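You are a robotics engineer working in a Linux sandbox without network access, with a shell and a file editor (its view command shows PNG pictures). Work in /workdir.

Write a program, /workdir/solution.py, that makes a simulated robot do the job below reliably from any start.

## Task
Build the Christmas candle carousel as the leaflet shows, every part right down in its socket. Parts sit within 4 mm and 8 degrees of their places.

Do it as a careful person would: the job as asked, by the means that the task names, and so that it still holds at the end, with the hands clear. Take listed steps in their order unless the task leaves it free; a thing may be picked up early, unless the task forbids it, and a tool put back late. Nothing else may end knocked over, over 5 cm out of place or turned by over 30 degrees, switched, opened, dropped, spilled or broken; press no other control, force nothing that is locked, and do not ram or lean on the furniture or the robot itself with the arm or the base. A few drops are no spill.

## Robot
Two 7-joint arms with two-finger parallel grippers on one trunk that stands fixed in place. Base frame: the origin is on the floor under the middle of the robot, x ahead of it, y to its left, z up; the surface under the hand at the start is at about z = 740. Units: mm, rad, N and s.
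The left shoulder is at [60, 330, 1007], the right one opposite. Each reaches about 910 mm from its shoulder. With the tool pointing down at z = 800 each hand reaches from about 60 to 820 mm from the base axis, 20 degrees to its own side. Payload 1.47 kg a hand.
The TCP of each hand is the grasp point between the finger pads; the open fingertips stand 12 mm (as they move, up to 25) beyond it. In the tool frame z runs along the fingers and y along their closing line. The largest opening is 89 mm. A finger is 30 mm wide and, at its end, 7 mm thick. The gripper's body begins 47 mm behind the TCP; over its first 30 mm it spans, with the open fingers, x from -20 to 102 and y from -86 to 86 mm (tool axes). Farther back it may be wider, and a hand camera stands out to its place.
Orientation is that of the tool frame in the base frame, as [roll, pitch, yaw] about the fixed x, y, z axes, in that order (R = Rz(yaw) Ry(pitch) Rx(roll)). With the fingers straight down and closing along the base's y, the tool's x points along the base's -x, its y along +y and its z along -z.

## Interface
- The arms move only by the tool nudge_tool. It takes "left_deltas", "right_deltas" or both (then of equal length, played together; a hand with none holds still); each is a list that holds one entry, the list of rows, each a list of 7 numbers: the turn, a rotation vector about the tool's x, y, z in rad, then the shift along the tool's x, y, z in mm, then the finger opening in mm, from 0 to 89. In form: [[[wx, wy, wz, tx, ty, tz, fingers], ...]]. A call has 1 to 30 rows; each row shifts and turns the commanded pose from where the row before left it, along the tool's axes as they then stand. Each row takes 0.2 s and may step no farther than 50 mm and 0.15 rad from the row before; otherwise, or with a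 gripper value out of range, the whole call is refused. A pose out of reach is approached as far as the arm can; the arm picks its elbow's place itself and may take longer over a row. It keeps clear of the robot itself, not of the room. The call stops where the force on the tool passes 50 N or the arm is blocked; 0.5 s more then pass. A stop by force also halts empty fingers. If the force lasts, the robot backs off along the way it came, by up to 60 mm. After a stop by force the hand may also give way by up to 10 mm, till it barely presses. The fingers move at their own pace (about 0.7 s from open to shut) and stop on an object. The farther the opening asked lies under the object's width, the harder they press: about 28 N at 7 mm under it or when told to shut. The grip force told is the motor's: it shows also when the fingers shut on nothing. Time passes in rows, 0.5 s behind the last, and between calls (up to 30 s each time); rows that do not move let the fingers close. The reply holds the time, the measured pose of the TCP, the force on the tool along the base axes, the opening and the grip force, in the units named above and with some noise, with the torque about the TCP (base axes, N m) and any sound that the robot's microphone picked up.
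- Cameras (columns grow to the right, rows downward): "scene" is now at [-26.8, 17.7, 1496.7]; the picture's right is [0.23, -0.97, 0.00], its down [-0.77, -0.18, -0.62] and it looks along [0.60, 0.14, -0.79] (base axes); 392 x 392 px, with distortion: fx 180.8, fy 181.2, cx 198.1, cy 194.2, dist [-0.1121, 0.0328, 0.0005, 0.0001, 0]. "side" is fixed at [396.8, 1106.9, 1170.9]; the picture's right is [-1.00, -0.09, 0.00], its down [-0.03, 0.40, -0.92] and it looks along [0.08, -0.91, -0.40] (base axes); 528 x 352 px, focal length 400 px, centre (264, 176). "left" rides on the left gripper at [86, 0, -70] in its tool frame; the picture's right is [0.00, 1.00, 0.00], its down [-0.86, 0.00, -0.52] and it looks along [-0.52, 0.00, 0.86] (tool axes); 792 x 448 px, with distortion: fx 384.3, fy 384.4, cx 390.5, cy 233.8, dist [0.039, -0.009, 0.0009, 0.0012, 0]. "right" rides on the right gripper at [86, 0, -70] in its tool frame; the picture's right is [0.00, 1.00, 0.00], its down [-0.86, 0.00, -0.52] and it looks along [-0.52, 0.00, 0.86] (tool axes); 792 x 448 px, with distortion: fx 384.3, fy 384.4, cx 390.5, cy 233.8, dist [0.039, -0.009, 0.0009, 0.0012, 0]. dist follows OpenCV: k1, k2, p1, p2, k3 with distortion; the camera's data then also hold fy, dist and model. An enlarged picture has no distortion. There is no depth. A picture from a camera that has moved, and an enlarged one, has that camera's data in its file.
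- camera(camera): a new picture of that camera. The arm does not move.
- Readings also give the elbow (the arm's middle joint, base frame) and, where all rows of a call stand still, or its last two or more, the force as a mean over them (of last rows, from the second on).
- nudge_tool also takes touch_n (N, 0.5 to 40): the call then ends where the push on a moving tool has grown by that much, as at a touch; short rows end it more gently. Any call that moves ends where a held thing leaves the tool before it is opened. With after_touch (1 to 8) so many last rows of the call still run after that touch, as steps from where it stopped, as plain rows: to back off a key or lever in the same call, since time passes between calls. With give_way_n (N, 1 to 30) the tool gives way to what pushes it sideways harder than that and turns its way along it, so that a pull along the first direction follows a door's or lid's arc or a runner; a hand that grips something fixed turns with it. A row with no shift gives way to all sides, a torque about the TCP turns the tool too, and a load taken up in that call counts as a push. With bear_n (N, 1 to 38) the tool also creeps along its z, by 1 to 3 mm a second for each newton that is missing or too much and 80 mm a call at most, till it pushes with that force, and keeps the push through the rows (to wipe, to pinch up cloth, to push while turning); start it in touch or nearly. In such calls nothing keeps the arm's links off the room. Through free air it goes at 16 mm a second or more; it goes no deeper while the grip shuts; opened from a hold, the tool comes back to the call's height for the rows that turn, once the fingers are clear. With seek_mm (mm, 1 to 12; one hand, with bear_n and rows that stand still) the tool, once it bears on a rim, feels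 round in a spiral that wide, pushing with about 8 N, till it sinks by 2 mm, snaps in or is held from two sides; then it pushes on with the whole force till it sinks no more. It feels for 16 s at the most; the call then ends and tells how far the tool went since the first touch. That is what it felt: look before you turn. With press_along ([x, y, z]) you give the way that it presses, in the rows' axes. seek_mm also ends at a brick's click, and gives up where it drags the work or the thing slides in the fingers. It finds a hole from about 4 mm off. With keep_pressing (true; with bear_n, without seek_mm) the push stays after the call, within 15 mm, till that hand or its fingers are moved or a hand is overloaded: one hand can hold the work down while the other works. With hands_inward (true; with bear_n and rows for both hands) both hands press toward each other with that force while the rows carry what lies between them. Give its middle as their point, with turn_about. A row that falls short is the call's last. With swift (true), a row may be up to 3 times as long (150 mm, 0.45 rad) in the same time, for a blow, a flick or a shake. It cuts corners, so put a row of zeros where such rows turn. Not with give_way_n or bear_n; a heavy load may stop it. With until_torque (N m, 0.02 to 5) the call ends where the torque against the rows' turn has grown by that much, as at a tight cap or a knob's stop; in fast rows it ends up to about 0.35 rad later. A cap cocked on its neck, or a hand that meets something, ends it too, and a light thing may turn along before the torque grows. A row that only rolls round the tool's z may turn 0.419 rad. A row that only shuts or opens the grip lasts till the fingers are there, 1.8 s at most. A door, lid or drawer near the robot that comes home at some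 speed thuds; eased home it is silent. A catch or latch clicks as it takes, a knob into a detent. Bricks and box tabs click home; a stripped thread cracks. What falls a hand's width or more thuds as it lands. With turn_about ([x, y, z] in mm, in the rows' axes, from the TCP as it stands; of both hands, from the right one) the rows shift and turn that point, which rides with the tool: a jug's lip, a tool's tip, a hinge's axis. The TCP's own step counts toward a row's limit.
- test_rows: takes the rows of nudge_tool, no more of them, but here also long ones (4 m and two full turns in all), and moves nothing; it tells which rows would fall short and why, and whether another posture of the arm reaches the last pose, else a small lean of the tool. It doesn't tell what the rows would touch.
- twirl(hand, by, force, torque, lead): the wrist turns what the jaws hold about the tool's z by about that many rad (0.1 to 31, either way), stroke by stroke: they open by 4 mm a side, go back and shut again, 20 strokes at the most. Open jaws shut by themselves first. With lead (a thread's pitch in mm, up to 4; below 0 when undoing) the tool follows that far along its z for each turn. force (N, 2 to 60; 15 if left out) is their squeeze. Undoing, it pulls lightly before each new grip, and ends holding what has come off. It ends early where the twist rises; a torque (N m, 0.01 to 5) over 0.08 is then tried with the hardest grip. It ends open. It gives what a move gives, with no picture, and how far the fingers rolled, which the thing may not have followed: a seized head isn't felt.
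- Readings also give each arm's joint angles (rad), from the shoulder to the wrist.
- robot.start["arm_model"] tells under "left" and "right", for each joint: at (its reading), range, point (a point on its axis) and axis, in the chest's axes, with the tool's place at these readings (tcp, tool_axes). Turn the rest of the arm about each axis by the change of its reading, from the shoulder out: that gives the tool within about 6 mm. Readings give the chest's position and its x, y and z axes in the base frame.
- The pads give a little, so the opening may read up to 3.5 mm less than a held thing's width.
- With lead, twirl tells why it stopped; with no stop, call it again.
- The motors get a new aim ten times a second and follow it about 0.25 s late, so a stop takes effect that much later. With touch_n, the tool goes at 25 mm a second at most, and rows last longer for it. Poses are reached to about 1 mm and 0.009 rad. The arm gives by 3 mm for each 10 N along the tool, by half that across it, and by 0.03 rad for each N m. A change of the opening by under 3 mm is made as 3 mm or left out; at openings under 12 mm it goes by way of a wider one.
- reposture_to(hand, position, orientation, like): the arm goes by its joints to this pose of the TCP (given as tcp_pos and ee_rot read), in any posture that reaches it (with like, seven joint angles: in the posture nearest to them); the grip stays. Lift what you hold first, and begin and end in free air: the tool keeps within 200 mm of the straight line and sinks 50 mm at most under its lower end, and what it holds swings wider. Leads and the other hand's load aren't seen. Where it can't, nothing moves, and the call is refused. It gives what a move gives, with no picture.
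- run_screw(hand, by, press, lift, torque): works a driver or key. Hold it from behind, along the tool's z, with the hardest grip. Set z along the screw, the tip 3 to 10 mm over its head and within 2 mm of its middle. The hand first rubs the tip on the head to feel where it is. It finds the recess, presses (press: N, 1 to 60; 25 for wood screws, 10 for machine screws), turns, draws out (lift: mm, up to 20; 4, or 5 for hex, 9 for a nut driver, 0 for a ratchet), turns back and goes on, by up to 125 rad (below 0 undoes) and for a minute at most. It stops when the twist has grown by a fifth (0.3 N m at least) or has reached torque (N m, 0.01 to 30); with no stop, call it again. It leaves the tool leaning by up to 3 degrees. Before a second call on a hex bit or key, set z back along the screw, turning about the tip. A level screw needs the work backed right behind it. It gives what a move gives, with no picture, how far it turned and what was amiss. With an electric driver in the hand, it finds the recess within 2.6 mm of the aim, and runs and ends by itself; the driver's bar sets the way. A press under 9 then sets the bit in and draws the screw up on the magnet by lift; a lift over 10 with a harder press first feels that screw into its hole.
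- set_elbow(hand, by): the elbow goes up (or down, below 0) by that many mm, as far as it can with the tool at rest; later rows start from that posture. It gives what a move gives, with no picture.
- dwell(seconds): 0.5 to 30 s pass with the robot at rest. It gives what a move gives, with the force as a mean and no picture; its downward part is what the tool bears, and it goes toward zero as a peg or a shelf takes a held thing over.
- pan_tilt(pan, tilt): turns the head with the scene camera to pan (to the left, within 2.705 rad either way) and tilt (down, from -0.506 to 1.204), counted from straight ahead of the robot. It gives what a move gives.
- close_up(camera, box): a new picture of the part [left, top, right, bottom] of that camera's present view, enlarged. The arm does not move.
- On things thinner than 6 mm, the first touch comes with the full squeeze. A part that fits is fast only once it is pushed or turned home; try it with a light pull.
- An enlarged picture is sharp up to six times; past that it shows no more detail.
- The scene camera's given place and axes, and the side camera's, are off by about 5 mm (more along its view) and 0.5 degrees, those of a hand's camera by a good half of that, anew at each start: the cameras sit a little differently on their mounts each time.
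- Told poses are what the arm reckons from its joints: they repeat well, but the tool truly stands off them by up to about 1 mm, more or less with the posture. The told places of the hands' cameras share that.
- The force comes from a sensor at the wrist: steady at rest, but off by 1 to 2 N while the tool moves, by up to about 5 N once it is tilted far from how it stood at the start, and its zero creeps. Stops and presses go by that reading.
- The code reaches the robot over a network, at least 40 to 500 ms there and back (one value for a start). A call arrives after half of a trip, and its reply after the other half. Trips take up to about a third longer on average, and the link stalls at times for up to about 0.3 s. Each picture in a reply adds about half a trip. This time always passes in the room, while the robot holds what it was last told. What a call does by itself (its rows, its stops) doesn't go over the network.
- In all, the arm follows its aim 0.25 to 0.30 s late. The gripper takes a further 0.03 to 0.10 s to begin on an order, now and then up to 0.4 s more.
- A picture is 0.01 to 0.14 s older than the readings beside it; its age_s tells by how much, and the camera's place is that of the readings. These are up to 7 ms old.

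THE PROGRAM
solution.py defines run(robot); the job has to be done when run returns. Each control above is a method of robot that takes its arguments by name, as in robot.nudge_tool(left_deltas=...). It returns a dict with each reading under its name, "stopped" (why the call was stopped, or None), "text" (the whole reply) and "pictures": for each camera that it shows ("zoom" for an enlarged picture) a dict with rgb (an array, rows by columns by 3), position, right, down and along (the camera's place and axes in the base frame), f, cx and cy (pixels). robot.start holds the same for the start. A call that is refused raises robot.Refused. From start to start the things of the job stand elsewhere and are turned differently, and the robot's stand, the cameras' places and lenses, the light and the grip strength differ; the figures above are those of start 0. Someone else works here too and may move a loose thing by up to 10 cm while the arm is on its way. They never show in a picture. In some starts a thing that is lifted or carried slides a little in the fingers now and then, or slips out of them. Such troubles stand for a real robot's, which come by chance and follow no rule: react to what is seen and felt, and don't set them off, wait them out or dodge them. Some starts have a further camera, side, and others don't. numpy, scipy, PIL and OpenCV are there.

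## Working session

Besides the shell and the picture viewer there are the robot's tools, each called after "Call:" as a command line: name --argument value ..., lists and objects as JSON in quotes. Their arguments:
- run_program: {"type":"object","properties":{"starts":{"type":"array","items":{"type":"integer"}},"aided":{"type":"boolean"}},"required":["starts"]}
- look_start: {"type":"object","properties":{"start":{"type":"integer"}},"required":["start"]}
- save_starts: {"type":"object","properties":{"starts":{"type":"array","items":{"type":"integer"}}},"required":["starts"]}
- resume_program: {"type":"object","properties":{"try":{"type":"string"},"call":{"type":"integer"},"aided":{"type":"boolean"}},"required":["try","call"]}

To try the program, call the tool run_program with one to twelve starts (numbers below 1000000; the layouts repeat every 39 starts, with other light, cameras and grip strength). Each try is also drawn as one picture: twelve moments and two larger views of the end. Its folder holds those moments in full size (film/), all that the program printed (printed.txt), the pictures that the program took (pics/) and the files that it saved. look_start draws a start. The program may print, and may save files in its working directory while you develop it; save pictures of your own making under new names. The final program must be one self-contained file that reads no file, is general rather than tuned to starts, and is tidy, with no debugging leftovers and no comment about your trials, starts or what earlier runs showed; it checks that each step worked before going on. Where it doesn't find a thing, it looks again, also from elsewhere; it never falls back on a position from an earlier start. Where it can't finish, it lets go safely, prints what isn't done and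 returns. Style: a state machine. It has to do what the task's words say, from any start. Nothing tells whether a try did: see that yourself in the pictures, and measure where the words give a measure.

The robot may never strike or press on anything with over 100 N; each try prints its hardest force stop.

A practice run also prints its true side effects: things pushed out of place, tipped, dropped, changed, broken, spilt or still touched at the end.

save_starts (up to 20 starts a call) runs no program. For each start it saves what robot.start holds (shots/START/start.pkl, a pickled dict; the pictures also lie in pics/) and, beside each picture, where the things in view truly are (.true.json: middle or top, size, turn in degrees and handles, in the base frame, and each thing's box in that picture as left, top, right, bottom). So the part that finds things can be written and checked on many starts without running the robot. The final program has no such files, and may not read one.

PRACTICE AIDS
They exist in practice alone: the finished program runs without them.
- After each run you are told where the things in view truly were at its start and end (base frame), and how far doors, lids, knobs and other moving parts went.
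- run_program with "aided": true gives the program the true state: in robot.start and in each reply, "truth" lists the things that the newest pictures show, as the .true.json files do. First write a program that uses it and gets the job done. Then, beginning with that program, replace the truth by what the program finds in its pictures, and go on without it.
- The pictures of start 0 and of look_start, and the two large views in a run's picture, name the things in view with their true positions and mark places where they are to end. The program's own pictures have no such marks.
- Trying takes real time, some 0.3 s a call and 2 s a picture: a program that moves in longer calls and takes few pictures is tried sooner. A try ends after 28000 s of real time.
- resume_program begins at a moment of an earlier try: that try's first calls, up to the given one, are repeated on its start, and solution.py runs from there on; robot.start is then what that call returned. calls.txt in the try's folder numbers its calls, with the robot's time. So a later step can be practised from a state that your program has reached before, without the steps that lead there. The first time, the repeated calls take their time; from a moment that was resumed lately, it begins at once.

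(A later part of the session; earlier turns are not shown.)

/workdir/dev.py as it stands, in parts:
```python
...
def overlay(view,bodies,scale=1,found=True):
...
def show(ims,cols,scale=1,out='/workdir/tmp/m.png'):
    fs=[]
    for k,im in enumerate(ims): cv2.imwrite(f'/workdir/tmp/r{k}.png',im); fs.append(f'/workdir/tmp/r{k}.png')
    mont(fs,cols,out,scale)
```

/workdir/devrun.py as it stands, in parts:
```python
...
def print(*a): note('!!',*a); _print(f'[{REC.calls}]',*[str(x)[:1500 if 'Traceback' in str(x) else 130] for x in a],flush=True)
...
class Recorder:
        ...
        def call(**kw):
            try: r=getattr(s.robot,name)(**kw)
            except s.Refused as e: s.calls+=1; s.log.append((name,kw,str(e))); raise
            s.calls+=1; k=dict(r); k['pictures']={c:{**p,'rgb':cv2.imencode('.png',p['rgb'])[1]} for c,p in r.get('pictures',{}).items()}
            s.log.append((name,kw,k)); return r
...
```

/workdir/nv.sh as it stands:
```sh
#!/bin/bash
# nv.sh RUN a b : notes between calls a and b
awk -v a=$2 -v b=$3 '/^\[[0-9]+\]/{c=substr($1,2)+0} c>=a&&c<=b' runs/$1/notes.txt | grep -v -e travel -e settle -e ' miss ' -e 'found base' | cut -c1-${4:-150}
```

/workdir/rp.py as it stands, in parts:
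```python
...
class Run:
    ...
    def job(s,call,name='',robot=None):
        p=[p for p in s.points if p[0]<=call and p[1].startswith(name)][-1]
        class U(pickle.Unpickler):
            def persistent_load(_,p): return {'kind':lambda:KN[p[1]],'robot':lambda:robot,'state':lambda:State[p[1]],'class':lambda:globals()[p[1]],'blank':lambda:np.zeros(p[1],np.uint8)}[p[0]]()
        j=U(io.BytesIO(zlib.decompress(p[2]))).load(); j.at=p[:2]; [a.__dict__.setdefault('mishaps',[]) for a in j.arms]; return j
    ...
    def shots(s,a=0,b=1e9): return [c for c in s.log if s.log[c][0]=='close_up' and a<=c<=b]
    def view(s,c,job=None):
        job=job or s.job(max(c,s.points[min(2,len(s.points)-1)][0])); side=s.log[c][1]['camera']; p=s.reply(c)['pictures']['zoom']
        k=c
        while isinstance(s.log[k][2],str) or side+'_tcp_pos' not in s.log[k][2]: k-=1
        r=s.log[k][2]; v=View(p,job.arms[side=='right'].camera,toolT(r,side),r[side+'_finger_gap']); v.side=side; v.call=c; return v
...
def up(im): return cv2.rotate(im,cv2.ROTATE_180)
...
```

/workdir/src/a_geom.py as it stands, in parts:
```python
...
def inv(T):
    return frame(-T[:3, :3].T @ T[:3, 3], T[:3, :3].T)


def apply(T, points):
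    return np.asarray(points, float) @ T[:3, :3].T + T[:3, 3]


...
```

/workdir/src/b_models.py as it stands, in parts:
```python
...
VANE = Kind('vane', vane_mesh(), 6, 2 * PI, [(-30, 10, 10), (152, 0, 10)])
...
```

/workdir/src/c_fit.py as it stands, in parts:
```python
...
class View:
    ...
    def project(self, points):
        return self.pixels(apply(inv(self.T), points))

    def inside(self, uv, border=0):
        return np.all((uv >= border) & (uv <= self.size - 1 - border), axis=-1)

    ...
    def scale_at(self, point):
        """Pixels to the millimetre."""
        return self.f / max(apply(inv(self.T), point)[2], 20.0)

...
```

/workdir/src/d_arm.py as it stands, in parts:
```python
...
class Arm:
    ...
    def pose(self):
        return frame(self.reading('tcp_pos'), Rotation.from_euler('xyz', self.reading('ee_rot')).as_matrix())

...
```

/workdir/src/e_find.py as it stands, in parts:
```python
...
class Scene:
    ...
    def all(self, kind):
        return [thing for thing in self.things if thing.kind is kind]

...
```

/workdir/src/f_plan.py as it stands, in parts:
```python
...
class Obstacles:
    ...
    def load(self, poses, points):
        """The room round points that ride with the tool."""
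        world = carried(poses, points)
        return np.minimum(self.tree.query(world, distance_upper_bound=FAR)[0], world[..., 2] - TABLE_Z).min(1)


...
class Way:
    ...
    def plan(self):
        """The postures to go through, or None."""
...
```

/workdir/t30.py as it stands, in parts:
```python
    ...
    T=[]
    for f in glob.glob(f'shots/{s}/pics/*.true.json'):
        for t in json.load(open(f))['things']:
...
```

```bash
cd /workdir && for r in 54 74 58 63 45 70 59; do echo == $r; grep -A14 'plan vane.*relay' runs/025_start$r/notes.txt | grep -e 'plan' -e ' grip' -e 'down' -e found -e lifted -e ' hold' | cut -c1-120 | head -24; done
```

```text
== 54
   plan vane at [833, -245, 746] right relay lean 30 cost 7.9
   found vane at [833, -245, 746] [ 0.11  0.66 -0.05] [0.2 0.4 0.4] z 752.7 0.85 0.98 393
   down [-1.02  0.45 -0.72] [-0.5 -0.5 -0.1] None
   grip 8.0 12.7 22.1 [-0.1 -0.4 -0.1]
   plan vane at [834, -247, 747] right relay lean 10 cost 8.2
   found vane at [834, -247, 747] [ 0.22  0.52 -0.53] [0.5 0.6 0.3] z 753.19 0.9 0.95 544
   down [0.42 0.63 0.19] [-0.4 -0.5  0. ] None
   grip 14.0 13.8 18.9 [-0.5 -0.5  0. ]
   lifted 14.0 [-0.4 -0.4 -0.3] 0.2
   hold [ 0.07  0.11 -0.31] [0.3 0.5 0.2] 0.6 0.7 0.99 172
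   down [ 0.49  0.3  -2.5 ] [-0.4 -0.4  0.3] stopped in row 8 
   found vane at [485, -199, 746] [-0.49  0.1  -0.4 ] [-0.1  0.9  0.8] z 752.83 0.94 0.96 535
   plan vane at [565, -91, 746] right relay lean 30 cost 8.6
   found vane at [565, -91, 746] [-0.18  0.06  1.13] [ 0.8 -0.8  0.3] z 753.63 0.89 0.97 379
   down [0.2  0.52 0.17] [-0.3 -0.3  0.2] None
   grip 8.0 12.7 21.1 [0.6 0.1 2.3]
   plan vane at [895, -111, 747] right relay lean -30 cost 9.2
   found vane at [895, -111, 747] [ 0.48  0.58 -0.17] [-0.1 -0.2  0. ] z 753.58 0.89 1.0 237
   down [-0.27 -0.31 -0.14] [-0.4 -0.2 -0.2] None
   grip 8.0 10.6 23.2 [-0.8 -0.5  2.2]
   lifted 8.0 [-0.5 -0.3 -0.4] 0.3
   hold [ -0.88   3.78 -13.75] [ 0.  19.7 -0.1] 0.43 0.54 0.82 192
   down [ 0.72 -0.12 -4.34] [-0.1 -0.3  0.6] None
   found vane at [581, -308, 759] [-4.19 -0.72 -0.09] [0.7 0.4 1.6] z 780.81 0.35 0.93 565
== 74
   plan vane at [803, 76, 746] right relay lean -30 cost 5.8
   found vane at [803, 76, 746] [ 1.05  1.58 -0.53] [0.3 0.  0.1] z 752.35 0.92 1.0 204
   down [ 0.06  0.32 -0.1 ] [-0.6  0.   1. ] None
   grip 8.1 7.9 28.2 [-0.8  0.2  1. ]
   lifted 8.1 [0.3 0.1 0.5] 0.6
   hold [-0.32 -0.12 -0.19] [1.3 0.2 0.2] 0.99 0.96 1.0 238
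   down [ 0.08 -0.14 -3.22] [-0.4  0.   1.5] stopped in row 8 
   found vane at [497, -116, 746] [ 0.75 -0.43 -0.01] [-0.4  0.4  0.6] z 752.49 0.93 0.93 341
   plan vane at [763, -267, 747] right relay lean -10 cost 8.6
   found vane at [763, -267, 747] [0.66 0.25 0.85] [0.4 0.6 0.1] z 754.36 0.93 0.94 604
   down [ 0.3  -0.39 -0.31] [-0.6 -0.4  0.4] None
   grip 8.1 13.8 19.4 [0.7 0.  3.9]
   plan vane at [582, -261, 747] right relay lean -10 cost 8.4
   found vane at [582, -261, 747] [0.39 0.76 0.08] [ 0.6 -0.7  0.1] z 753.75 0.8 0.94 616
   down [-0.46 -0.64  0.46] [-0.4 -0.4  0.7] None
   grip 8.1 12.7 21.4 [-0.4 -0.4  3.6]
   plan vane at [767, -266, 746] right relay lean 20 cost 9.3
   found vane at [767, -266, 746] [ 0.6   1.54 -0.63] [-0.2 -0.2 -0.1] z 752.32 0.98 0.97 209
   down [1.08 0.03 0.01] [-1.  -0.2  1.3] None
   grip 13.9 13.8 18.4 [-0.8  0.4  1.3]
   lifted 13.9 [-0.5 -0.4  0.4] 0.2
   hold [ 0.74 -0.11 -2.37] [ 2.6  2.3 -0.1] 0.88 0.83 1.0 172
   down [ 0.23  0.99 -1.48] [ 0.1 -1.3  0. ] stopped in row 8 
   found vane at [473, -211, 747] [-0.41  0.53 -1.76] [0.4 0.9 0.2] z 752.49 0.96 0.97 475
== 58
   plan vane at [771, -347, 746] right relay lean -20 cost 6.2
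   found vane at [771, -347, 746] [ 0.5  -0.99  0.78] [ 0.9 -0.4  0.1] z 752.93 0.92 0.93 675
   down [-0.73 -0.33  0.2 ] [-0.7  1.  -0.5] None
   grip 8.1 12.7 22.5 [-0.9  0.5  1.6]
== 63
   plan vane at [697, -75, 746] right relay lean 0 cost 7.4
   found vane at [697, -75, 746] [ 0.26 -0.23  1.13] [ 0.8 -0.1 -0.1] z 753.21 0.92 0.95 576
   down [ 0.23 -0.11 -0.83] [0.5 0.5 0.1] None
   grip 7.9 12.7 8.2 [1.  0.8 3.3]
   plan vane at [700, -76, 746] left relay lean -10 cost 8.0
   found vane at [700, -76, 746] [ 0.87 -0.04  0.48] [ 0.7  0.2 -0. ] z 752.28 0.91 0.95 604
   down [-0.55 -0.15  0.98] [ 0.6  0.  -0.7] None
   grip 7.9 13.8 4.3 [ 1.  -0.5  2.8]
   plan vane at [704, -79, 745] right relay lean -20 cost 8.4
   found vane at [704, -79, 745] [ 0.54 -1.19  1.25] [-0.2 -1.4  0.1] z 753.23 0.9 0.94 648
   down [ 0.38 -0.54  0.01] [0.  0.  0.6] None
   grip 7.9 13.8 5.1 [1.2 1.5 2.6]
   plan vane at [709, -79, 744] right relay lean 30 cost 9.1
   found vane at [709, -79, 744] [-0.24 -0.08  0.76] [-0.1 -0.5  0.4] z 751.9 0.8 0.98 391
   down [-0.67  0.38 -0.19] [ 1.5  2.3 -0.4] None
   grip 7.9 12.7 5.0 [ 1.6  1.8 -0.1]
   plan vane at [710, -81, 745] right relay lean 10 cost 9.4
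   found vane at [710, -81, 745] [0.98 0.41 0.5 ] [0.  0.  0.1] z 752.62 0.99 0.96 412
   down [0.02 0.1  0.21] [ 0.3  0.7 -0.2] None
   grip 7.9 13.8 4.9 [1.2 1.2 4.1]
   plan vane at [718, -81, 745] left relay lean -30 cost 10.0
   found vane at [718, -81, 745] [-0.45 -0.85 -0.26] [-0.1  0.7  0.1] z 751.8 0.9 0.95 367
   down [-0.58  0.03 -0.2 ] [ 0.  -0.2 -1.2] None
   grip 7.9 13.8 3.9 [0.2 0.1 1.2]
== 45
   plan vane at [738, -68, 763] right relay lean -10 cost 6.5
   found vane at [738, -68, 763] [ 0.31 -0.59 -0.95] [-0.3  0.5 -0.6] z 761.12 0.86 0.94 448
   down [ 0.58  0.76 -0.1 ] [0.2 0.  0.4] None
   grip 7.9 7.9 27.8 [ 0.2 -0.3  0.3]
   lifted 7.9 [ 0.5 -0.1  0.3] 0.0
   hold [-0.26 -0.06 -0.91] [0.3 0.3 0.3] 0.93 0.86 0.8 148
   down [ 0.7   0.07 -3.04] [0.5 0.1 0.6] stopped in row 8 
   found vane at [495, -29, 746] [-0.26  0.45 -0.18] [-0.6  0.1  0.3] z 752.47 0.85 0.94 458
   plan vane at [873, -162, 745] right relay lean 30 cost 10.0
   found vane at [873, -162, 745] [ 0.96 -0.52  0.65] [1.2 1.5 0.1] z 752.74 0.92 0.98 461
   down [ 0.22 -0.15 -0.11] [ 0.2  0.3 -0.5] None
   grip 13.9 13.8 18.7 [ 0.2 -0.1 -0.1]
   lifted 13.9 [ 0.2 -0.1 -0.1] 0.0
   hold [-0.05  0.25 -0.21] [ 0.5 -0.2  0.1] 0.86 0.78 1.0 141
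   down [ 0.04 -0.43 -2.82] [ 0.  -0.1  0.4] stopped in row 8 
   found vane at [494, -222, 746] [-0.24  0.33  0.28] [ 0.1  1.5 -0.2] z 753.15 0.97 0.98 440
== 70
   plan vane at [281, 49, 745] right relay lean -10 cost 5.2
   found vane at [281, 49, 745] [ 1.14  0.12 -0.04] [ 0.5 -0.4  0.2] z 751.71 0.92 0.94 457
   down [ 0.04  0.25 -0.71] [-0.5 -1.  -0.5] None
   grip 8.0 7.9 27.9 [-0.6 -0.5 -0.5]
   lifted 8.0 [-0.3 -1.1 -0.4] -0.3
   hold [-0.17 -0.17  0.09] [1.1 0.3 0.5] 0.99 0.95 0.88 150
   down [-0.51  0.2  -4.52] [-0.4 -0.7  0.2] stopped in row 8 
   found vane at [389, 301, 744] [ 0.38  0.27 -0.03] [-0.8 -0.3  1.2] z 751.15 0.95 0.94 165
== 59
   plan vane at [562, -296, 746] right relay lean -10 cost 5.0
   found vane at [562, -296, 746] [-1.33  0.58 -0.7 ] [-0.8 -0.9  0.3] z 752.14 0.88 0.94 470
   down [ 0.85  0.01 -0.19] [-0.4 -0.6  0.8] None
   grip 8.2 7.9 28.2 [-0.1 -0.5  0.8]
   lifted 8.2 [-0.3 -0.3  0.6] 0.2
   hold [-0.26 -0.02 -0.86] [0.2 0.4 1. ] 0.99 0.94 0.74 137
   down [ 0.18  0.26 -3.34] [ 0.2 -0.3  0.4] stopped in row 8 
   found vane at [520, 105, 745] [ 0.55 -0.36  0.71] [-0.4  0.   1.3] z 753.09 0.9 0.95 442
   plan vane at [778, -187, 744] right relay lean -10 cost 5.4
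   found vane at [778, -187, 744] [-0.68 -0.46  2.37] [-1.1  1.  -0.4] z 753.17 0.91 0.95 530
   down [ 0.07  0.02 -0.21] [ 0.1 -0.1 -0.4] None
   grip 8.2 7.9 27.8 [ 0.   0.  -0.3]
   lifted 8.2 [ 0.1  0.  -0.5] 0.1
   hold [-0.98 -0.21  1.51] [ 1.5 -0.4  0.4] 0.9 0.82 0.87 154
   down [ 0.15  0.   -3.64] [ 0.2 -0.4  0.6] stopped in row 8 
   found vane at [520, 104, 745] [-0.01  0.41  0.26] [0.6 0.1 1. ] z 752.33 0.75 0.93 490
   plan vane at [915, -168, 744] right relay lean -10 cost 9.2
   found vane at [915, -168, 744] [-1.28 -0.32  3.35] [-0.9 -0.8 -0.5] z 752.8 0.97 0.95 583
   down [-1.02  0.22  0.19] [ 0.3 -0.1 -0.9] None
   grip 8.2 10.6 22.6 [ 0.5 -0.3 -1. ]
   lifted 8.2 [ 0.2 -0.3 -1.4] 0.5
   hold [ 0.13 -0.28  0.65] [ 0.4 -0.9 -0.1] 0.14 0.14 0.7 262
```

```bash
cd /workdir && ./nv.sh 025_start74 540 571; echo; ./nv.sh 025_start41 560 582; echo; ./nv.sh 025_start56 545 566; echo; ./nv.sh 025_start63 575 648; python - <<'E'
from rp import *
for r,c in ((74,570),(41,582),(56,566),(63,648)):
    print(r,Run(f'025_start{r}').shots(c-22,c))
E
```

```text
[552] CARRY t=1054 real=1547
[555] INSERT t=1061 real=1554
   hold [ 0.16 -0.05 -0.03] [ 0.1 -0.1 -0. ] 0.7 0.8 0.75 155
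   found hub at [592, 114, 941] [-0.33 -0.16  0.36] [ 0.2 -0.   0. ] z 931.3 0.98 0.99 276
   found hub at [592, 113, 941] [ 0.02  0.12 -0.66] [-0.1 -0.1 -0. ] z 930.64 0.98 1.0 690
   in 0 [-0.13  0.56 -1.52] [-0.9 -0.4  3.7] None
[567] RELEASE t=1078 real=1578
   found hub at [592, 113, 941] [-0.36 -0.51  0.21] [ 0.3 -0.1 -0.2] z 930.85 0.98 1.0 254
   found vane at [548, 58, 952] [ 0.62 -0.4  -0.46] [-0.1  0.9  0.4] z 950.33 0.37 0.05 163
!! RELEASE: the vane at [548, 58, 952] is not where it was
[570] RECOVER t=1082 real=1589

[571] CARRY t=959 real=1530
[574] INSERT t=966 real=1539
   hold [ 0.07  0.02 -0.15] [ 0.1 -0.1 -0.3] 0.66 0.76 0.75 119
   found hub at [509, 12, 940] [ 0.65 -0.28  1.21] [ 0.3 -0.9 -0.3] z 930.96 0.92 0.99 217
   found hub at [510, 12, 941] [ 0.04 -0.1  -0.41] [-0.   0.2  0.1] z 930.55 0.89 0.99 531
   in 0 [-0.11 -0.44 -1.63] [-0.6  0.3  4.5] None
[579] RELEASE t=973 real=1551
   found hub at [510, 12, 941] [-0.11  0.27  0.12] [ 0.  -0.6  0. ] z 930.66 0.9 1.0 187
   found vane at [445, 35, 954] [ 0.   -0.17 -0.28] [0.7 1.1 1. ] z 951.0 0.3 0.04 149
!! RELEASE: the vane at [445, 35, 954] is not where it was
[582] RECOVER t=976 real=1560

[562] RELEASE t=960 real=1610
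   found hub at [611, 157, 941] [-0.64 -0.43  0.79] [0.5 1.  0.8] z 931.96 0.99 1.0 154
   found vane at [589, 91, 955] [ 0.41 -0.52  1.93] [0.6 0.7 1.4] z 954.24 0.39 0.15 137
!! RELEASE: the vane at [589, 91, 955] is not where it was
[566] RECOVER t=964 real=1617

[587] CARRY t=959 real=1444
!! CARRY: the vane has slipped from the right hand
[590] RECOVER t=965 real=1451
[592] SURVEY t=969 real=1454
   posture [-0.17  0.    0.17 -0.   -0.    0.01  0.  ]
   review vane at [561, -63, 962] [-6.   4.3 -0.4] 0.08 0.01
   scene leaflet at [843, 52, 871]; base at [393, 63, 761]; turntable at [394, 63, 852]*; cross at [392, 62, 888]*; post rack at [605, 284, 749]; vane
[620] CHOOSE t=1016 real=1536
[620] PICK t=1016 real=1537
   plan vane at [587, -138, 742] left  lean 0 cost 6.1
   found vane at [587, -138, 742] [ 0.24 -0.35  0.1 ] [-0.   0.4  0.1] z 745.79 0.74 0.92 419
   down [0.96 0.33 0.18] [ 0.6  0.2 -1. ] None
   grip 7.9 7.9 20.3 [ 0.7  0.2 -1.2]
   lifted 7.9 [ 0.7  0.2 -1.5] 0.4
   hold [0.2  0.12 1.26] [-0.2  0.4  0.9] 0.68 0.8 0.84 126
[636] CARRY t=1068 real=1574
[640] INSERT t=1075 real=1582
   hold [-0.37  0.06  0.41] [ 0.  -0.4 -0.2] 0.69 0.81 0.74 124
   found hub at [394, 63, 939] [0.76 0.3  1.88] [-0.3 -1.   0.2] z 931.28 0.95 0.97 207
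   found hub at [394, 63, 941] [-0.1   0.06 -1.25] [0.  0.1 0.2] z 930.03 0.92 0.98 523
   in 0 [-0.67  0.63 -0.94] [ 0.5  0.5 -0.1] stopped in row 15
[645] RELEASE t=1083 real=1597
   found hub at [394, 63, 940] [ 0.02 -0.25  0.07] [-2.9 -0.5  0.7] z 930.11 0.94 0.98 171
   found vane at [368, 128, 951] [-0.1  -0.12 -0.66] [ 1.  -0.5 -0.4] z 949.37 0.42 0.04 143
!! RELEASE: the vane at [368, 128, 951] is not where it was
[648] RECOVER t=1086 real=1604
74 [552, 556, 557, 566, 570]
41 [561, 563, 571, 575, 576, 578, 582]
56 [546, 550, 553, 556, 557, 560, 566]
63 [626, 628, 636, 641, 642, 644, 648]
```

```bash
cd /workdir && cat > mv.py <<'E'
"""mv.py cols scale RUN:call[,call] ... -> tmp/m.png (upright)"""
from rp import *
ims=[]
for a in sys.argv[3:]:
    r,cs=a.split(':'); R=Run(*r.split('+'))
    for c in map(int,cs.split(',')):
        im=up(R.view(c).rgb[...,::-1]); cv2.putText(im,f'{r[-8:]} {c}',(5,22),0,0.7,(0,255,255),2); ims.append(im)
show(ims,int(sys.argv[1]),float(sys.argv[2]))
E
python mv.py 3 0.66 025_start74:557,566,570 025_start41:576,578,582 025_start56:557,560,566 025_start63:642,644,648
```

```text
(no output)
```

View /workdir/tmp/m.png

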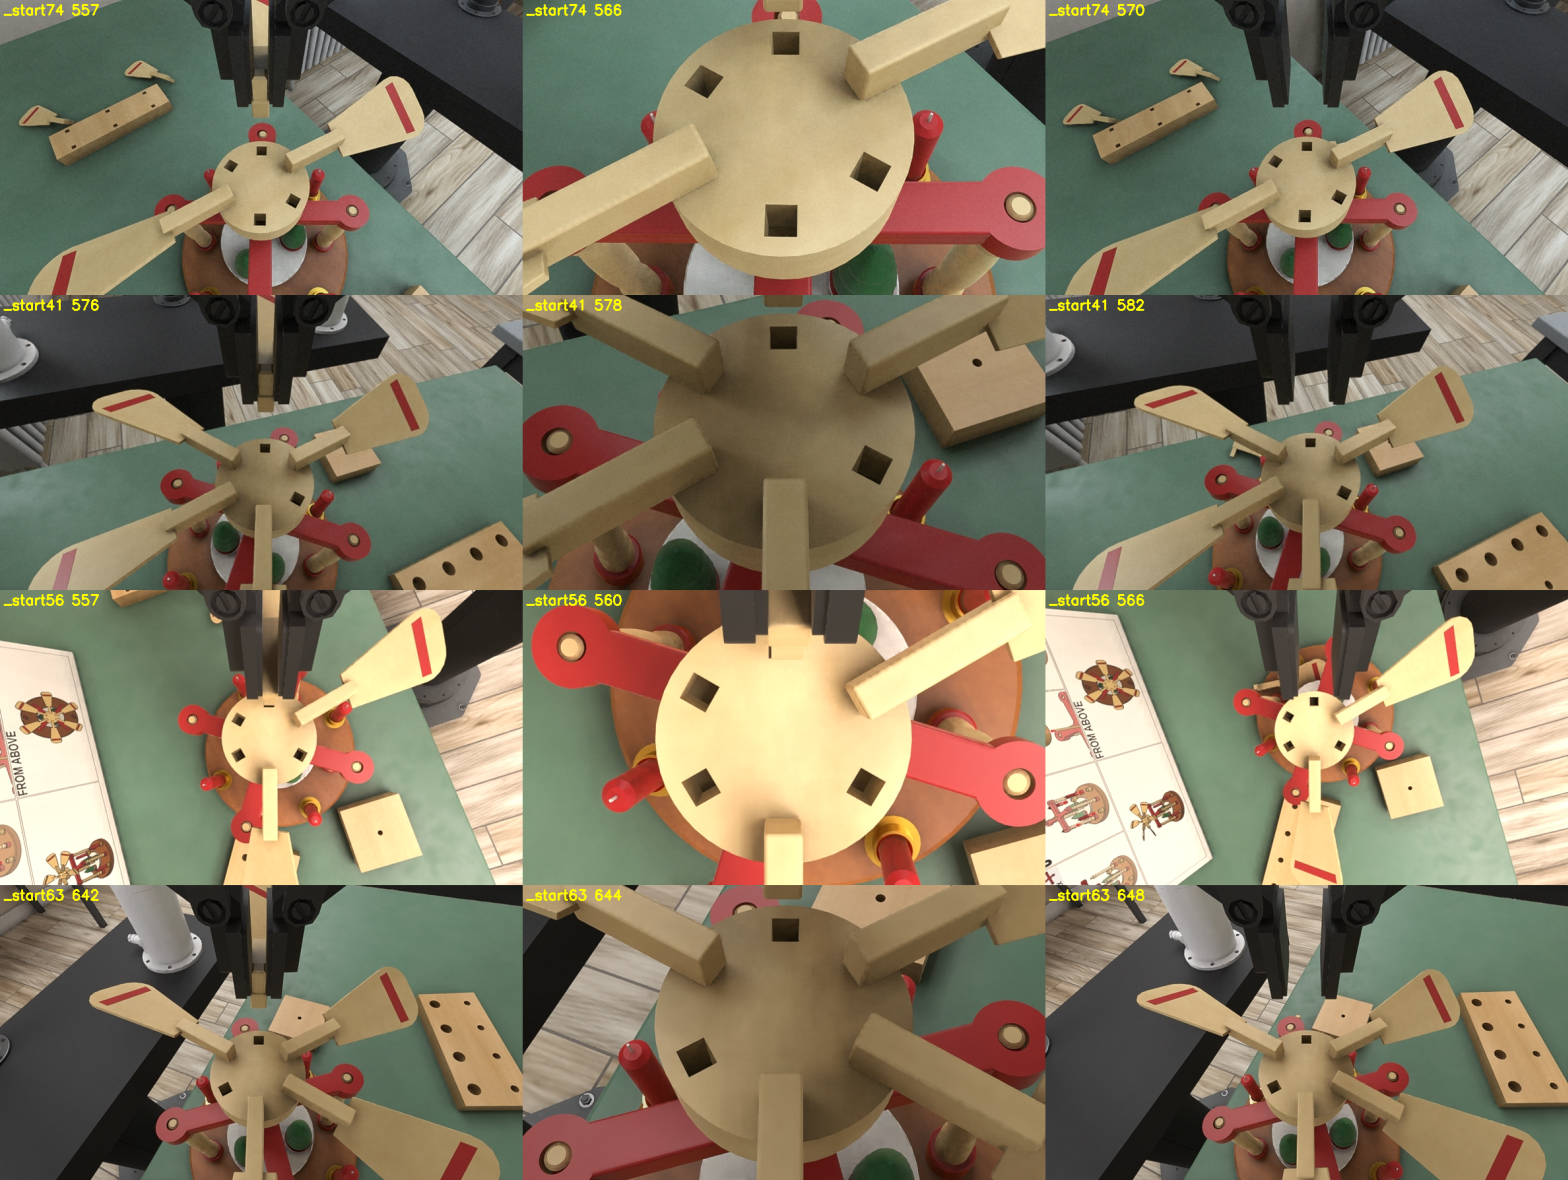

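```bash
cd /workdir && ./nv.sh 025_start74 530 551; ./nv.sh 025_start41 555 570; ./nv.sh 025_start56 540 561;  cat > hv.py <<'E'
"""hv.py cols scale RUN:call,call.. overlay of held part (as believed at next checkpoint) on in-hand pictures"""
from rp import *
ims=[]
for a in sys.argv[3:]:
    r,cs=a.split(':'); R=Run(*r.split('+'))
    for c in map(int,cs.split(',')):
        nxt=min(p[0] for p in R.points if p[0]>=c); j=R.job(nxt); v=R.view(c,j); arm=j.arms[v.side=='right']
        im=up(overlay(v,[(j.plan.thing.kind.mesh,v.tool@arm.hold)])); cv2.putText(im,f'{r[-8:]} {c}',(5,22),0,0.7,(0,255,255),2); ims.append(im)
show(ims,int(sys.argv[1]),float(sys.argv[2]))
E
python hv.py 2 1 025_start74:552,556 025_start41:571,575 025_start56:553,556
```

```text
[535] RELEASE t=1025 real=1510
   found hub at [592, 113, 941] [-0.79  0.6   0.22] [ 0.2  4.5 -0.2] z 930.94 0.96 0.99 312
   found vane at [661, 104, 953] [-0.13 -0.02  0.1 ] [0.5 1.6 0.5] z 951.27 0.93 1.0 189
   seated vane 0 [-0.13 -0.04  0.1 ] [0.3 1.7 0.5]
[538] CHOOSE t=1028 real=1520
[538] PICK t=1028 real=1526
   plan vane at [556, -54, 743] right  lean 0 cost 5.5
   found vane at [556, -54, 743] [-0.25  0.15 -2.09] [-0.6  0.7  0.1] z 744.02 0.85 0.94 421
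   down [-0.68  0.21 -0.07] [-0.4  0.2  0.6] None
   grip 8.1 7.9 27.6 [-0.6  0.   0.4]
   lifted 8.1 [-0.1 -0.2  0.4] 0.0
   hold [ 0.43 -0.15 -0.83] [0.7 0.1 0.9] 0.62 0.8 0.73 154
[557] CHOOSE t=909 real=1494
[557] PICK t=909 real=1495
   plan vane at [410, -518, 743] right  lean 0 cost 4.6
   found vane at [410, -518, 743] [ 0.55 -0.27 -2.11] [-0.3  1.6 -0.3] z 745.15 0.86 0.94 424
   down [ 0.72  0.29 -0.22] [-0.3  0.6  0.6] None
   grip 8.0 7.9 22.9 [-0.3  0.5  0.6]
   lifted 8.0 [-0.3  0.6  0.4] 0.1
   slid? 0.62 0.75 0.61 0.75 [-0. -0. -0.]
   hold [-0.27 -0.1   0.13] [0.5 0.3 0.7] 0.62 0.75 0.76 117
```

View /workdir/tmp/m.png

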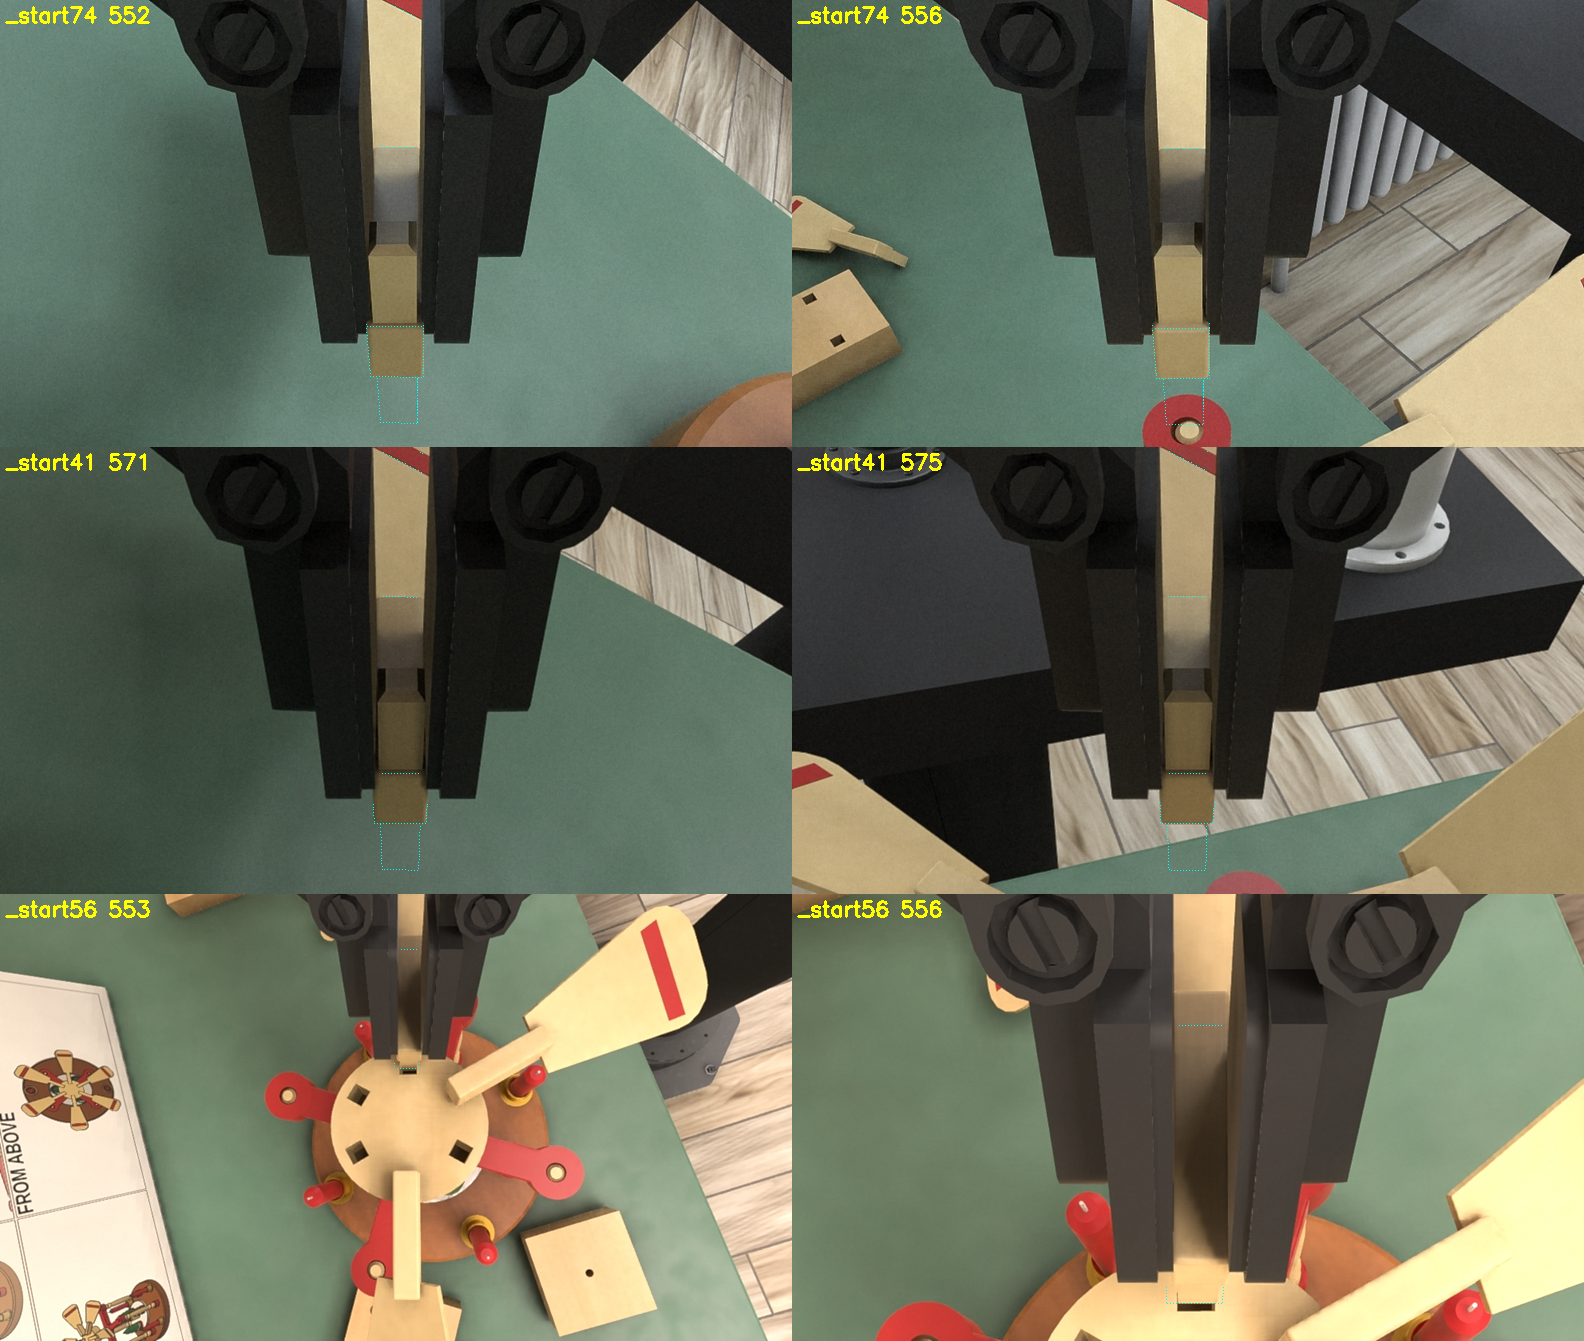

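```bash
cd /workdir && python - <<'E'
import json,glob,numpy as np
for s in range(39):
    for f in glob.glob(f'shots/{s}/pics/*.true.json'):
        v=[t for t in json.load(open(f))['things'] if 'vane' in t['name']]
        if v: print(s,[(t['tilt'],t['foot_top_z']) for t in v],end=' ; '); break
print()
from rp import *
for r in (54,74,59,41,58,76,47,56,45,48,70,63):
    R=Run(f'025_start{r}'); c=[p[0] for p in R.points if p[1]=='CHOOSE'][0]; j=R.job(c)
    print(r,[ (round(t.pose[2,2],2),round(t.pose[2,3]-740),round(apply(t.pose,VANE.mesh.V)[:,2].min()-740,1)) for t in j.scene.all(VANE)].__repr__().replace('np.float64',''))
for rest,_ in VANE.rests: print(rest)
E
./nv.sh 025_start56 545 561
```

```text
0 [(31, [714.0, 778.0])] ; 1 [(2, [745.0, 779.0])] ; 2 [(31, [714.0, 778.0])] ; 3 [(2, [745.0, 779.0])] ; 4 [(31, [714.0, 778.0])] ; 5 [(31, [714.0, 778.0])] ; 6 [(31, [714.0, 778.0])] ; 7 [(31, [714.0, 778.0])] ; 8 [(31, [714.0, 778.0])] ; 9 [(31, [714.0, 778.0])] ; 10 [(2, [745.0, 779.0])] ; 11 [(31, [714.0, 778.0])] ; 12 [(31, [714.0, 778.0])] ; 13 [(2, [745.0, 779.0])] ; 14 [(2, [745.0, 779.0])] ; 15 [(31, [714.0, 778.0])] ; 16 [(31, [714.0, 778.0])] ; 17 [(2, [745.0, 779.0])] ; 18 [(2, [745.0, 779.0])] ; 19 [(31, [714.0, 778.0])] ; 20 [(31, [714.0, 778.0])] ; 21 [(31, [714.0, 778.0])] ; 22 [(2, [745.0, 779.0])] ; 23 [(2, [745.0, 779.0])] ; 24 [(2, [745.0, 779.0])] ; 25 [(31, [714.0, 778.0])] ; 26 [(31, [714.0, 778.0])] ; 27 [(31, [714.0, 778.0])] ; 28 [(31, [714.0, 778.0])] ; 29 [(2, [745.0, 779.0])] ; 30 [(31, [714.0, 778.0])] ; 31 [(2, [745.0, 779.0])] ; 32 [(31, [714.0, 778.0])] ; 33 [(31, [714.0, 778.0])] ; 34 [(31, [714.0, 778.0])] ; 35 [(31, [714.0, 778.0])] ; 36 [(31, [714.0, 778.0])] ; 37 [(2, [745.0, 779.0])] ; 38 [(31, [714.0, 778.0])] ; 
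54 [((1.0), 22, (8.3)), ((1.0), 22, (8.5)), ((0.85), 13, (-0.7)), ((0.86), 13, (-0.8)), ((0.86), 14, (0.5)), ((0.85), 13, (-0.7))]
74 [((0.86), 13, (-1.0)), ((0.85), 15, (1.1)), ((0.86), 13, (-0.4)), ((0.86), 16, (0.4)), ((0.85), 15, (0.1)), ((0.85), 16, (0.6))]
59 [((0.85), 12, (-1.1)), ((0.86), 12, (-1.3)), ((0.85), 11, (-2.8)), ((0.85), 14, (0.0)), ((0.86), 14, (-0.2)), ((0.86), 11, (-2.6))]
41 [((1.0), 22, (8.5)), ((0.85), 13, (-0.6)), ((0.84), 12, (-1.3)), ((0.86), 12, (-1.9)), ((0.85), 12, (-1.8)), ((0.85), 12, (-1.5))]
58 [((1.0), 22, (8.4)), ((0.85), 12, (-1.4)), ((0.85), 12, (-1.5)), ((0.86), 12, (-1.4)), ((0.86), 13, (-0.8)), ((0.84), 13, (-1.9))]
76 [((1.0), 22, (8.2)), ((1.0), 20, (6.3)), ((1.0), 20, (6.8)), ((0.84), 11, (-3.1)), ((0.85), 12, (-2.0)), ((0.86), 15, (1.1))]
47 [((1.0), 21, (7.6)), ((1.0), 22, (8.9)), ((1.0), 22, (8.6)), ((0.86), 11, (-2.1)), ((0.84), 13, (-0.8)), ((0.85), 13, (-0.4))]
56 [((1.0), 23, (9.7)), ((1.0), 23, (9.8)), ((1.0), 24, (9.9)), ((1.0), 23, (9.8)), ((0.87), 13, (-0.5)), ((0.85), 14, (0.6))]
45 [((1.0), 22, (8.5)), ((1.0), 22, (8.3)), ((0.86), 11, (-2.4)), ((0.85), 14, (-0.2)), ((0.86), 13, (-0.4)), ((0.86), 12, (-1.8))]
48 [((1.0), 23, (9.7)), ((0.85), 13, (-0.9)), ((0.86), 14, (0.2)), ((0.86), 14, (0.5)), ((0.84), 13, (-1.0)), ((-0.87), 15, (0.6))]
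70 [((1.0), 21, (7.4)), ((1.0), 21, (7.4)), ((1.0), 21, (7.8)), ((1.0), 21, (7.4)), ((0.86), 12, (-1.3)), ((0.86), 12, (-1.7))]
63 [((1.0), 22, (7.9)), ((1.0), 21, (6.9)), ((1.0), 21, (7.1)), ((0.85), 11, (-2.1)), ((0.85), 11, (-2.6)), ((0.86), 12, (-1.3))]
[[ 0.98 -0.09  0.15  0.  ]
 [ 0.    0.87  0.5   0.  ]
 [-0.17 -0.49  0.85 13.73]
 [ 0.    0.    0.    1.  ]]
[[ 1.    0.    0.    0.  ]
 [ 0.   -0.88 -0.47  0.  ]
 [ 0.    0.47 -0.88 12.14]
 [ 0.    0.    0.    1.  ]]
```

```bash
cd /workdir && grep -n -e '^\[5[0-6]' -e hold -e 'slid' -e ' in ' -e press -e seek runs/025_start56/notes.txt | awk -F: '$1>560' | sed -n 1,1p; awk '/^\[5[2-6]/{f=1} /^\[566/{f=0} f' runs/025_start56/notes.txt | grep -v -e travel -e settle | cut -c1-150 | tail -28
```

```text
565:   hold [-0.71 -0.03  1.32] [0.1 0.2 0.8] 0.9 0.79 0.84 111
[850] SURVEY t=1582 real=2609
   scene leaflet at [965, 119, 872]; base at [612, 155, 760]; turntable at [611, 156, 852]*; cross at [613, 155, 889]*; post rack at [714, 345, 749]; 
[880] CHOOSE t=1658 real=2698
!! CHOOSE: no hand can take a vane to its seat
[880] RECOVER t=1658 real=2698
[880] SURVEY t=1658 real=2698
   review tree at [641, 146, 819] [ 0.2 -0.2 -1.6] 0.68 0.81
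   scene leaflet at [964, 118, 872]; base at [612, 155, 761]; turntable at [612, 155, 853]*; cross at [613, 155, 890]*; post rack at [714, 345, 750]; 
[909] CHOOSE t=1718 real=2781
!! CHOOSE: no hand can take a vane to its seat
[909] RECOVER t=1718 real=2781
[909] SURVEY t=1718 real=2781
   posture [-0.15 -0.    0.16  0.   -0.02 -0.01  0.01]
   review tree at [589, 135, 819] [-0.   0.1 -0.3] 0.47 0.82
   review tree at [605, 186, 820] [ 0.3 -0.   0.7] 0.7 0.79
   scene leaflet at [965, 118, 872]; base at [613, 155, 761]; turntable at [612, 157, 853]*; cross at [613, 155, 890]*; post rack at [713, 345, 750]; 
[936] CHOOSE t=1791 real=2878
!! CHOOSE: no hand can take a vane to its seat
[936] RECOVER t=1791 real=2878
[936] SURVEY t=1791 real=2878
   posture [-0.2   0.    0.19 -0.    0.01 -0.   -0.  ]
   review tree at [589, 134, 818] [-0.4 -0.   0.5] 0.67 0.71
   scene leaflet at [964, 118, 873]; base at [613, 155, 761]; turntable at [612, 155, 852]*; cross at [613, 155, 890]*; post rack at [714, 344, 750]; 
[966] CHOOSE t=1869 real=2959
!! CHOOSE: no hand can take a vane to its seat
[966] GIVE_UP t=1869 real=2959
[967] REPORT t=1893 real=2971
!! Not done, still to be built in: 1 x vane
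```

```bash
cd /workdir && cat > zv.py <<'E'
"""zv.py cols RUN:a-b:x,y[,z] ... crops round a world point from the views between calls a and b (best n)"""
from rp import *
ims=[]
for a in sys.argv[3:]:
    r,cs,p=a.split(':'); R=Run(*r.split('+')); lo,hi=map(int,cs.split('-')); p=np.r_[list(map(float,p.split(','))),748][:3]
    vs=[R.view(c) for c in R.shots(lo,hi)]; vs=[v for v in vs if v.inside(v.project(p),30) and apply(inv(v.T),p)[2]>0]
    vs=sorted(vs,key=lambda v:-v.scale_at(p))[:int(sys.argv[2])]
    for v in vs:
        u=v.project(p); h=int(float(os.environ.get('H',75))*v.scale_at(p)); im=cv2.getRectSubPix(np.ascontiguousarray(v.rgb[...,::-1]),(2*h,2*h),tuple(map(float,u)))
        im=up(cv2.resize(im,(380,380),interpolation=cv2.INTER_CUBIC)); cv2.putText(im,f'{r[-8:]} {v.call}',(5,22),0,0.7,(0,255,255),2); ims.append(im)
show(ims,int(sys.argv[1]),1)
E
python zv.py 4 2 025_start74:0-40:636,-60 025_start74:440-545:556,-54 025_start41:0-40:417,-423 025_start41:520-565:410,-518 025_start48:0-40:331,-232 025_start48:500-560:464,-235; ./nv.sh 025_start74 440 448; ./nv.sh 025_start41 520 528;  ./nv.sh 025_start48 480 578 | grep -v 'found hub'
```

```text
[440] CHOOSE t=816 real=1235
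[440] PICK t=816 real=1237
   plan vane at [636, -60, 748] right  lean 10 cost 2.6
   found vane at [636, -60, 748] [-1.07 -6.94 -0.01] [-0.2 -0.  -2.7] z 755.23 0.25 0.0 412
!! PICK: the vane at [636, -60, 748] is not where it was
[448] RECOVER t=832 real=1252
[521] CHOOSE t=852 real=1392
[521] PICK t=852 real=1393
   plan vane at [417, -423, 746] right  lean 0 cost 3.9
   found vane at [417, -423, 746] [-0.85 -4.07  0.11] [-0.1 -0.2 -2.7] z 752.11 0.12 0.0 414
!! PICK: the vane at [417, -423, 746] is not where it was
[528] RECOVER t=861 real=1401
[482] CARRY t=826 real=1363
   posture [ 0.02 -0.   -0.05  0.03 -0.17  0.    0.17]
[485] INSERT t=832 real=1370
   slid? 0.7 0.71 0.92 0.88 [-0.1 -0.2 -2.3]
   hold [-1.7   0.16  1.64] [-0.3 -1.8 -0.1] 0.92 0.88 1.0 50
   in 0 [-1.29  0.62 -1.17] [0.2 0.7 2.8] None
[492] RELEASE t=843 real=1391
   found vane at [445, 134, 950] [ 0.28 -0.04  0.1 ] [-0.   0.2 -0.4] z 949.83 0.88 1.0 129
   seated vane 3 [-0.11  0.26  0.1 ] [-0.1 -0.1 -0.4]
[496] CHOOSE t=847 real=1398
[496] PICK t=847 real=1403
   plan vane at [455, -256, 746] right  lean 0 cost 4.2
   found vane at [455, -256, 746] [-0.01  0.67 -0.12] [-0.8 -1.4 -0. ] z 753.02 0.88 0.95 473
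   down [-0.14  0.71  0.95] [ 0.7  0.7 -0.1] None
   grip 8.1 7.9 22.7 [ 0.5  0.8 -0.1]
   lifted 8.1 [ 0.4  0.4 -0.3] 0.3
   slid? 0.79 0.65 0.83 0.69 [-0.2  0.   0. ]
   hold [-0.62  0.1   1.19] [0.  0.3 0.1] 0.79 0.65 1.0 104
[511] CARRY t=874 real=1428
[513] INSERT t=879 real=1432
   hold [ 0.18 -0.04 -0.26] [ 0.  -0.3  0.2] 0.88 0.77 1.0 102
   in 0 [ 0.22  0.87 -0.44] [0.3 0.3 0. ] stopped in row 14
[523] RELEASE t=893 real=1454
   found vane at [514, 135, 947] [-0.1   0.1   0.37] [1.7 0.9 0.2] z 948.95 0.95 0.94 149
   seated vane 4 [-0.16 -0.02  0.36] [0.1 1.9 0.2]
[526] CHOOSE t=896 real=1461
[526] PICK t=896 real=1493
   plan vane at [331, -232, 747] left relay lean 0 cost 6.1
   found vane at [331, -232, 747] [-0.95 -0.73 -1.85] [ 0.4 -0.1 -0.3] z 752.43 0.93 0.95 502
   down [-0.1   0.25 -0.22] [ 0.9 -0.1  0.8] None
   grip 8.1 10.6 18.8 [0.4 0.2 3. ]
   lifted 8.1 [ 0.8 -0.2  0.5] 0.4
   slid? 0.47 0.37 0.53 0.53 [-2.6  0.  16.1]
   hold [-0.41 -0.44 -0.11] [-0.1 -0.7  0.6] 0.47 0.37 0.89 152
[543] SET_DOWN t=945 real=1529
   down [-0.54 -0.61 -2.62] [0.6 0.3 2.8] None
[546] RELEASE t=952 real=1536
   found vane at [466, -235, 746] [-2.02 -0.37 -2.55] [ 0.7 -0.2  0.4] z 750.57 0.93 0.95 488
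[551] CHOOSE t=958 real=1543
[551] PICK t=958 real=1545
   plan vane at [464, -235, 744] left  lean 0 cost 3.7
   found vane at [464, -235, 744] [ 0.27 -0.23  1.16] [-0.3  0.9  0.3] z 751.73 0.88 0.95 426
   down [0.64 0.3  1.15] [0.9 0.6 1.1] None
   grip 8.1 7.9 22.6 [0.7 0.5 1.2]
   lifted 8.1 [0.3 0.2 1. ] 0.2
   hold [ 0.02 -0.17 -0.54] [0.8 0.6 0.5] 0.86 0.76 0.79 117
[563] CARRY t=975 real=1561
[566] INSERT t=981 real=1568
   hold [ 0.03  0.05 -0.07] [0.4 0.  0. ] 0.87 0.77 0.91 120
   in 0 [ 0.12  0.07 -0.84] [ 1.1 -0.7  1.6] stopped in row 14
[575] RELEASE t=993 real=1590
   found vane at [515, 254, 954] [ 0.13 -0.01  0.26] [-1.   1.2  0.6] z 950.81 0.93 0.94 174
   seated vane 0 [ 0.06 -0.11  0.27] [0.6 1.5 0.5]
[578] CHOOSE t=996 real=1598
!! CHOOSE: no hand can take a vane to its seat
[578] RECOVER t=996 real=1601
```

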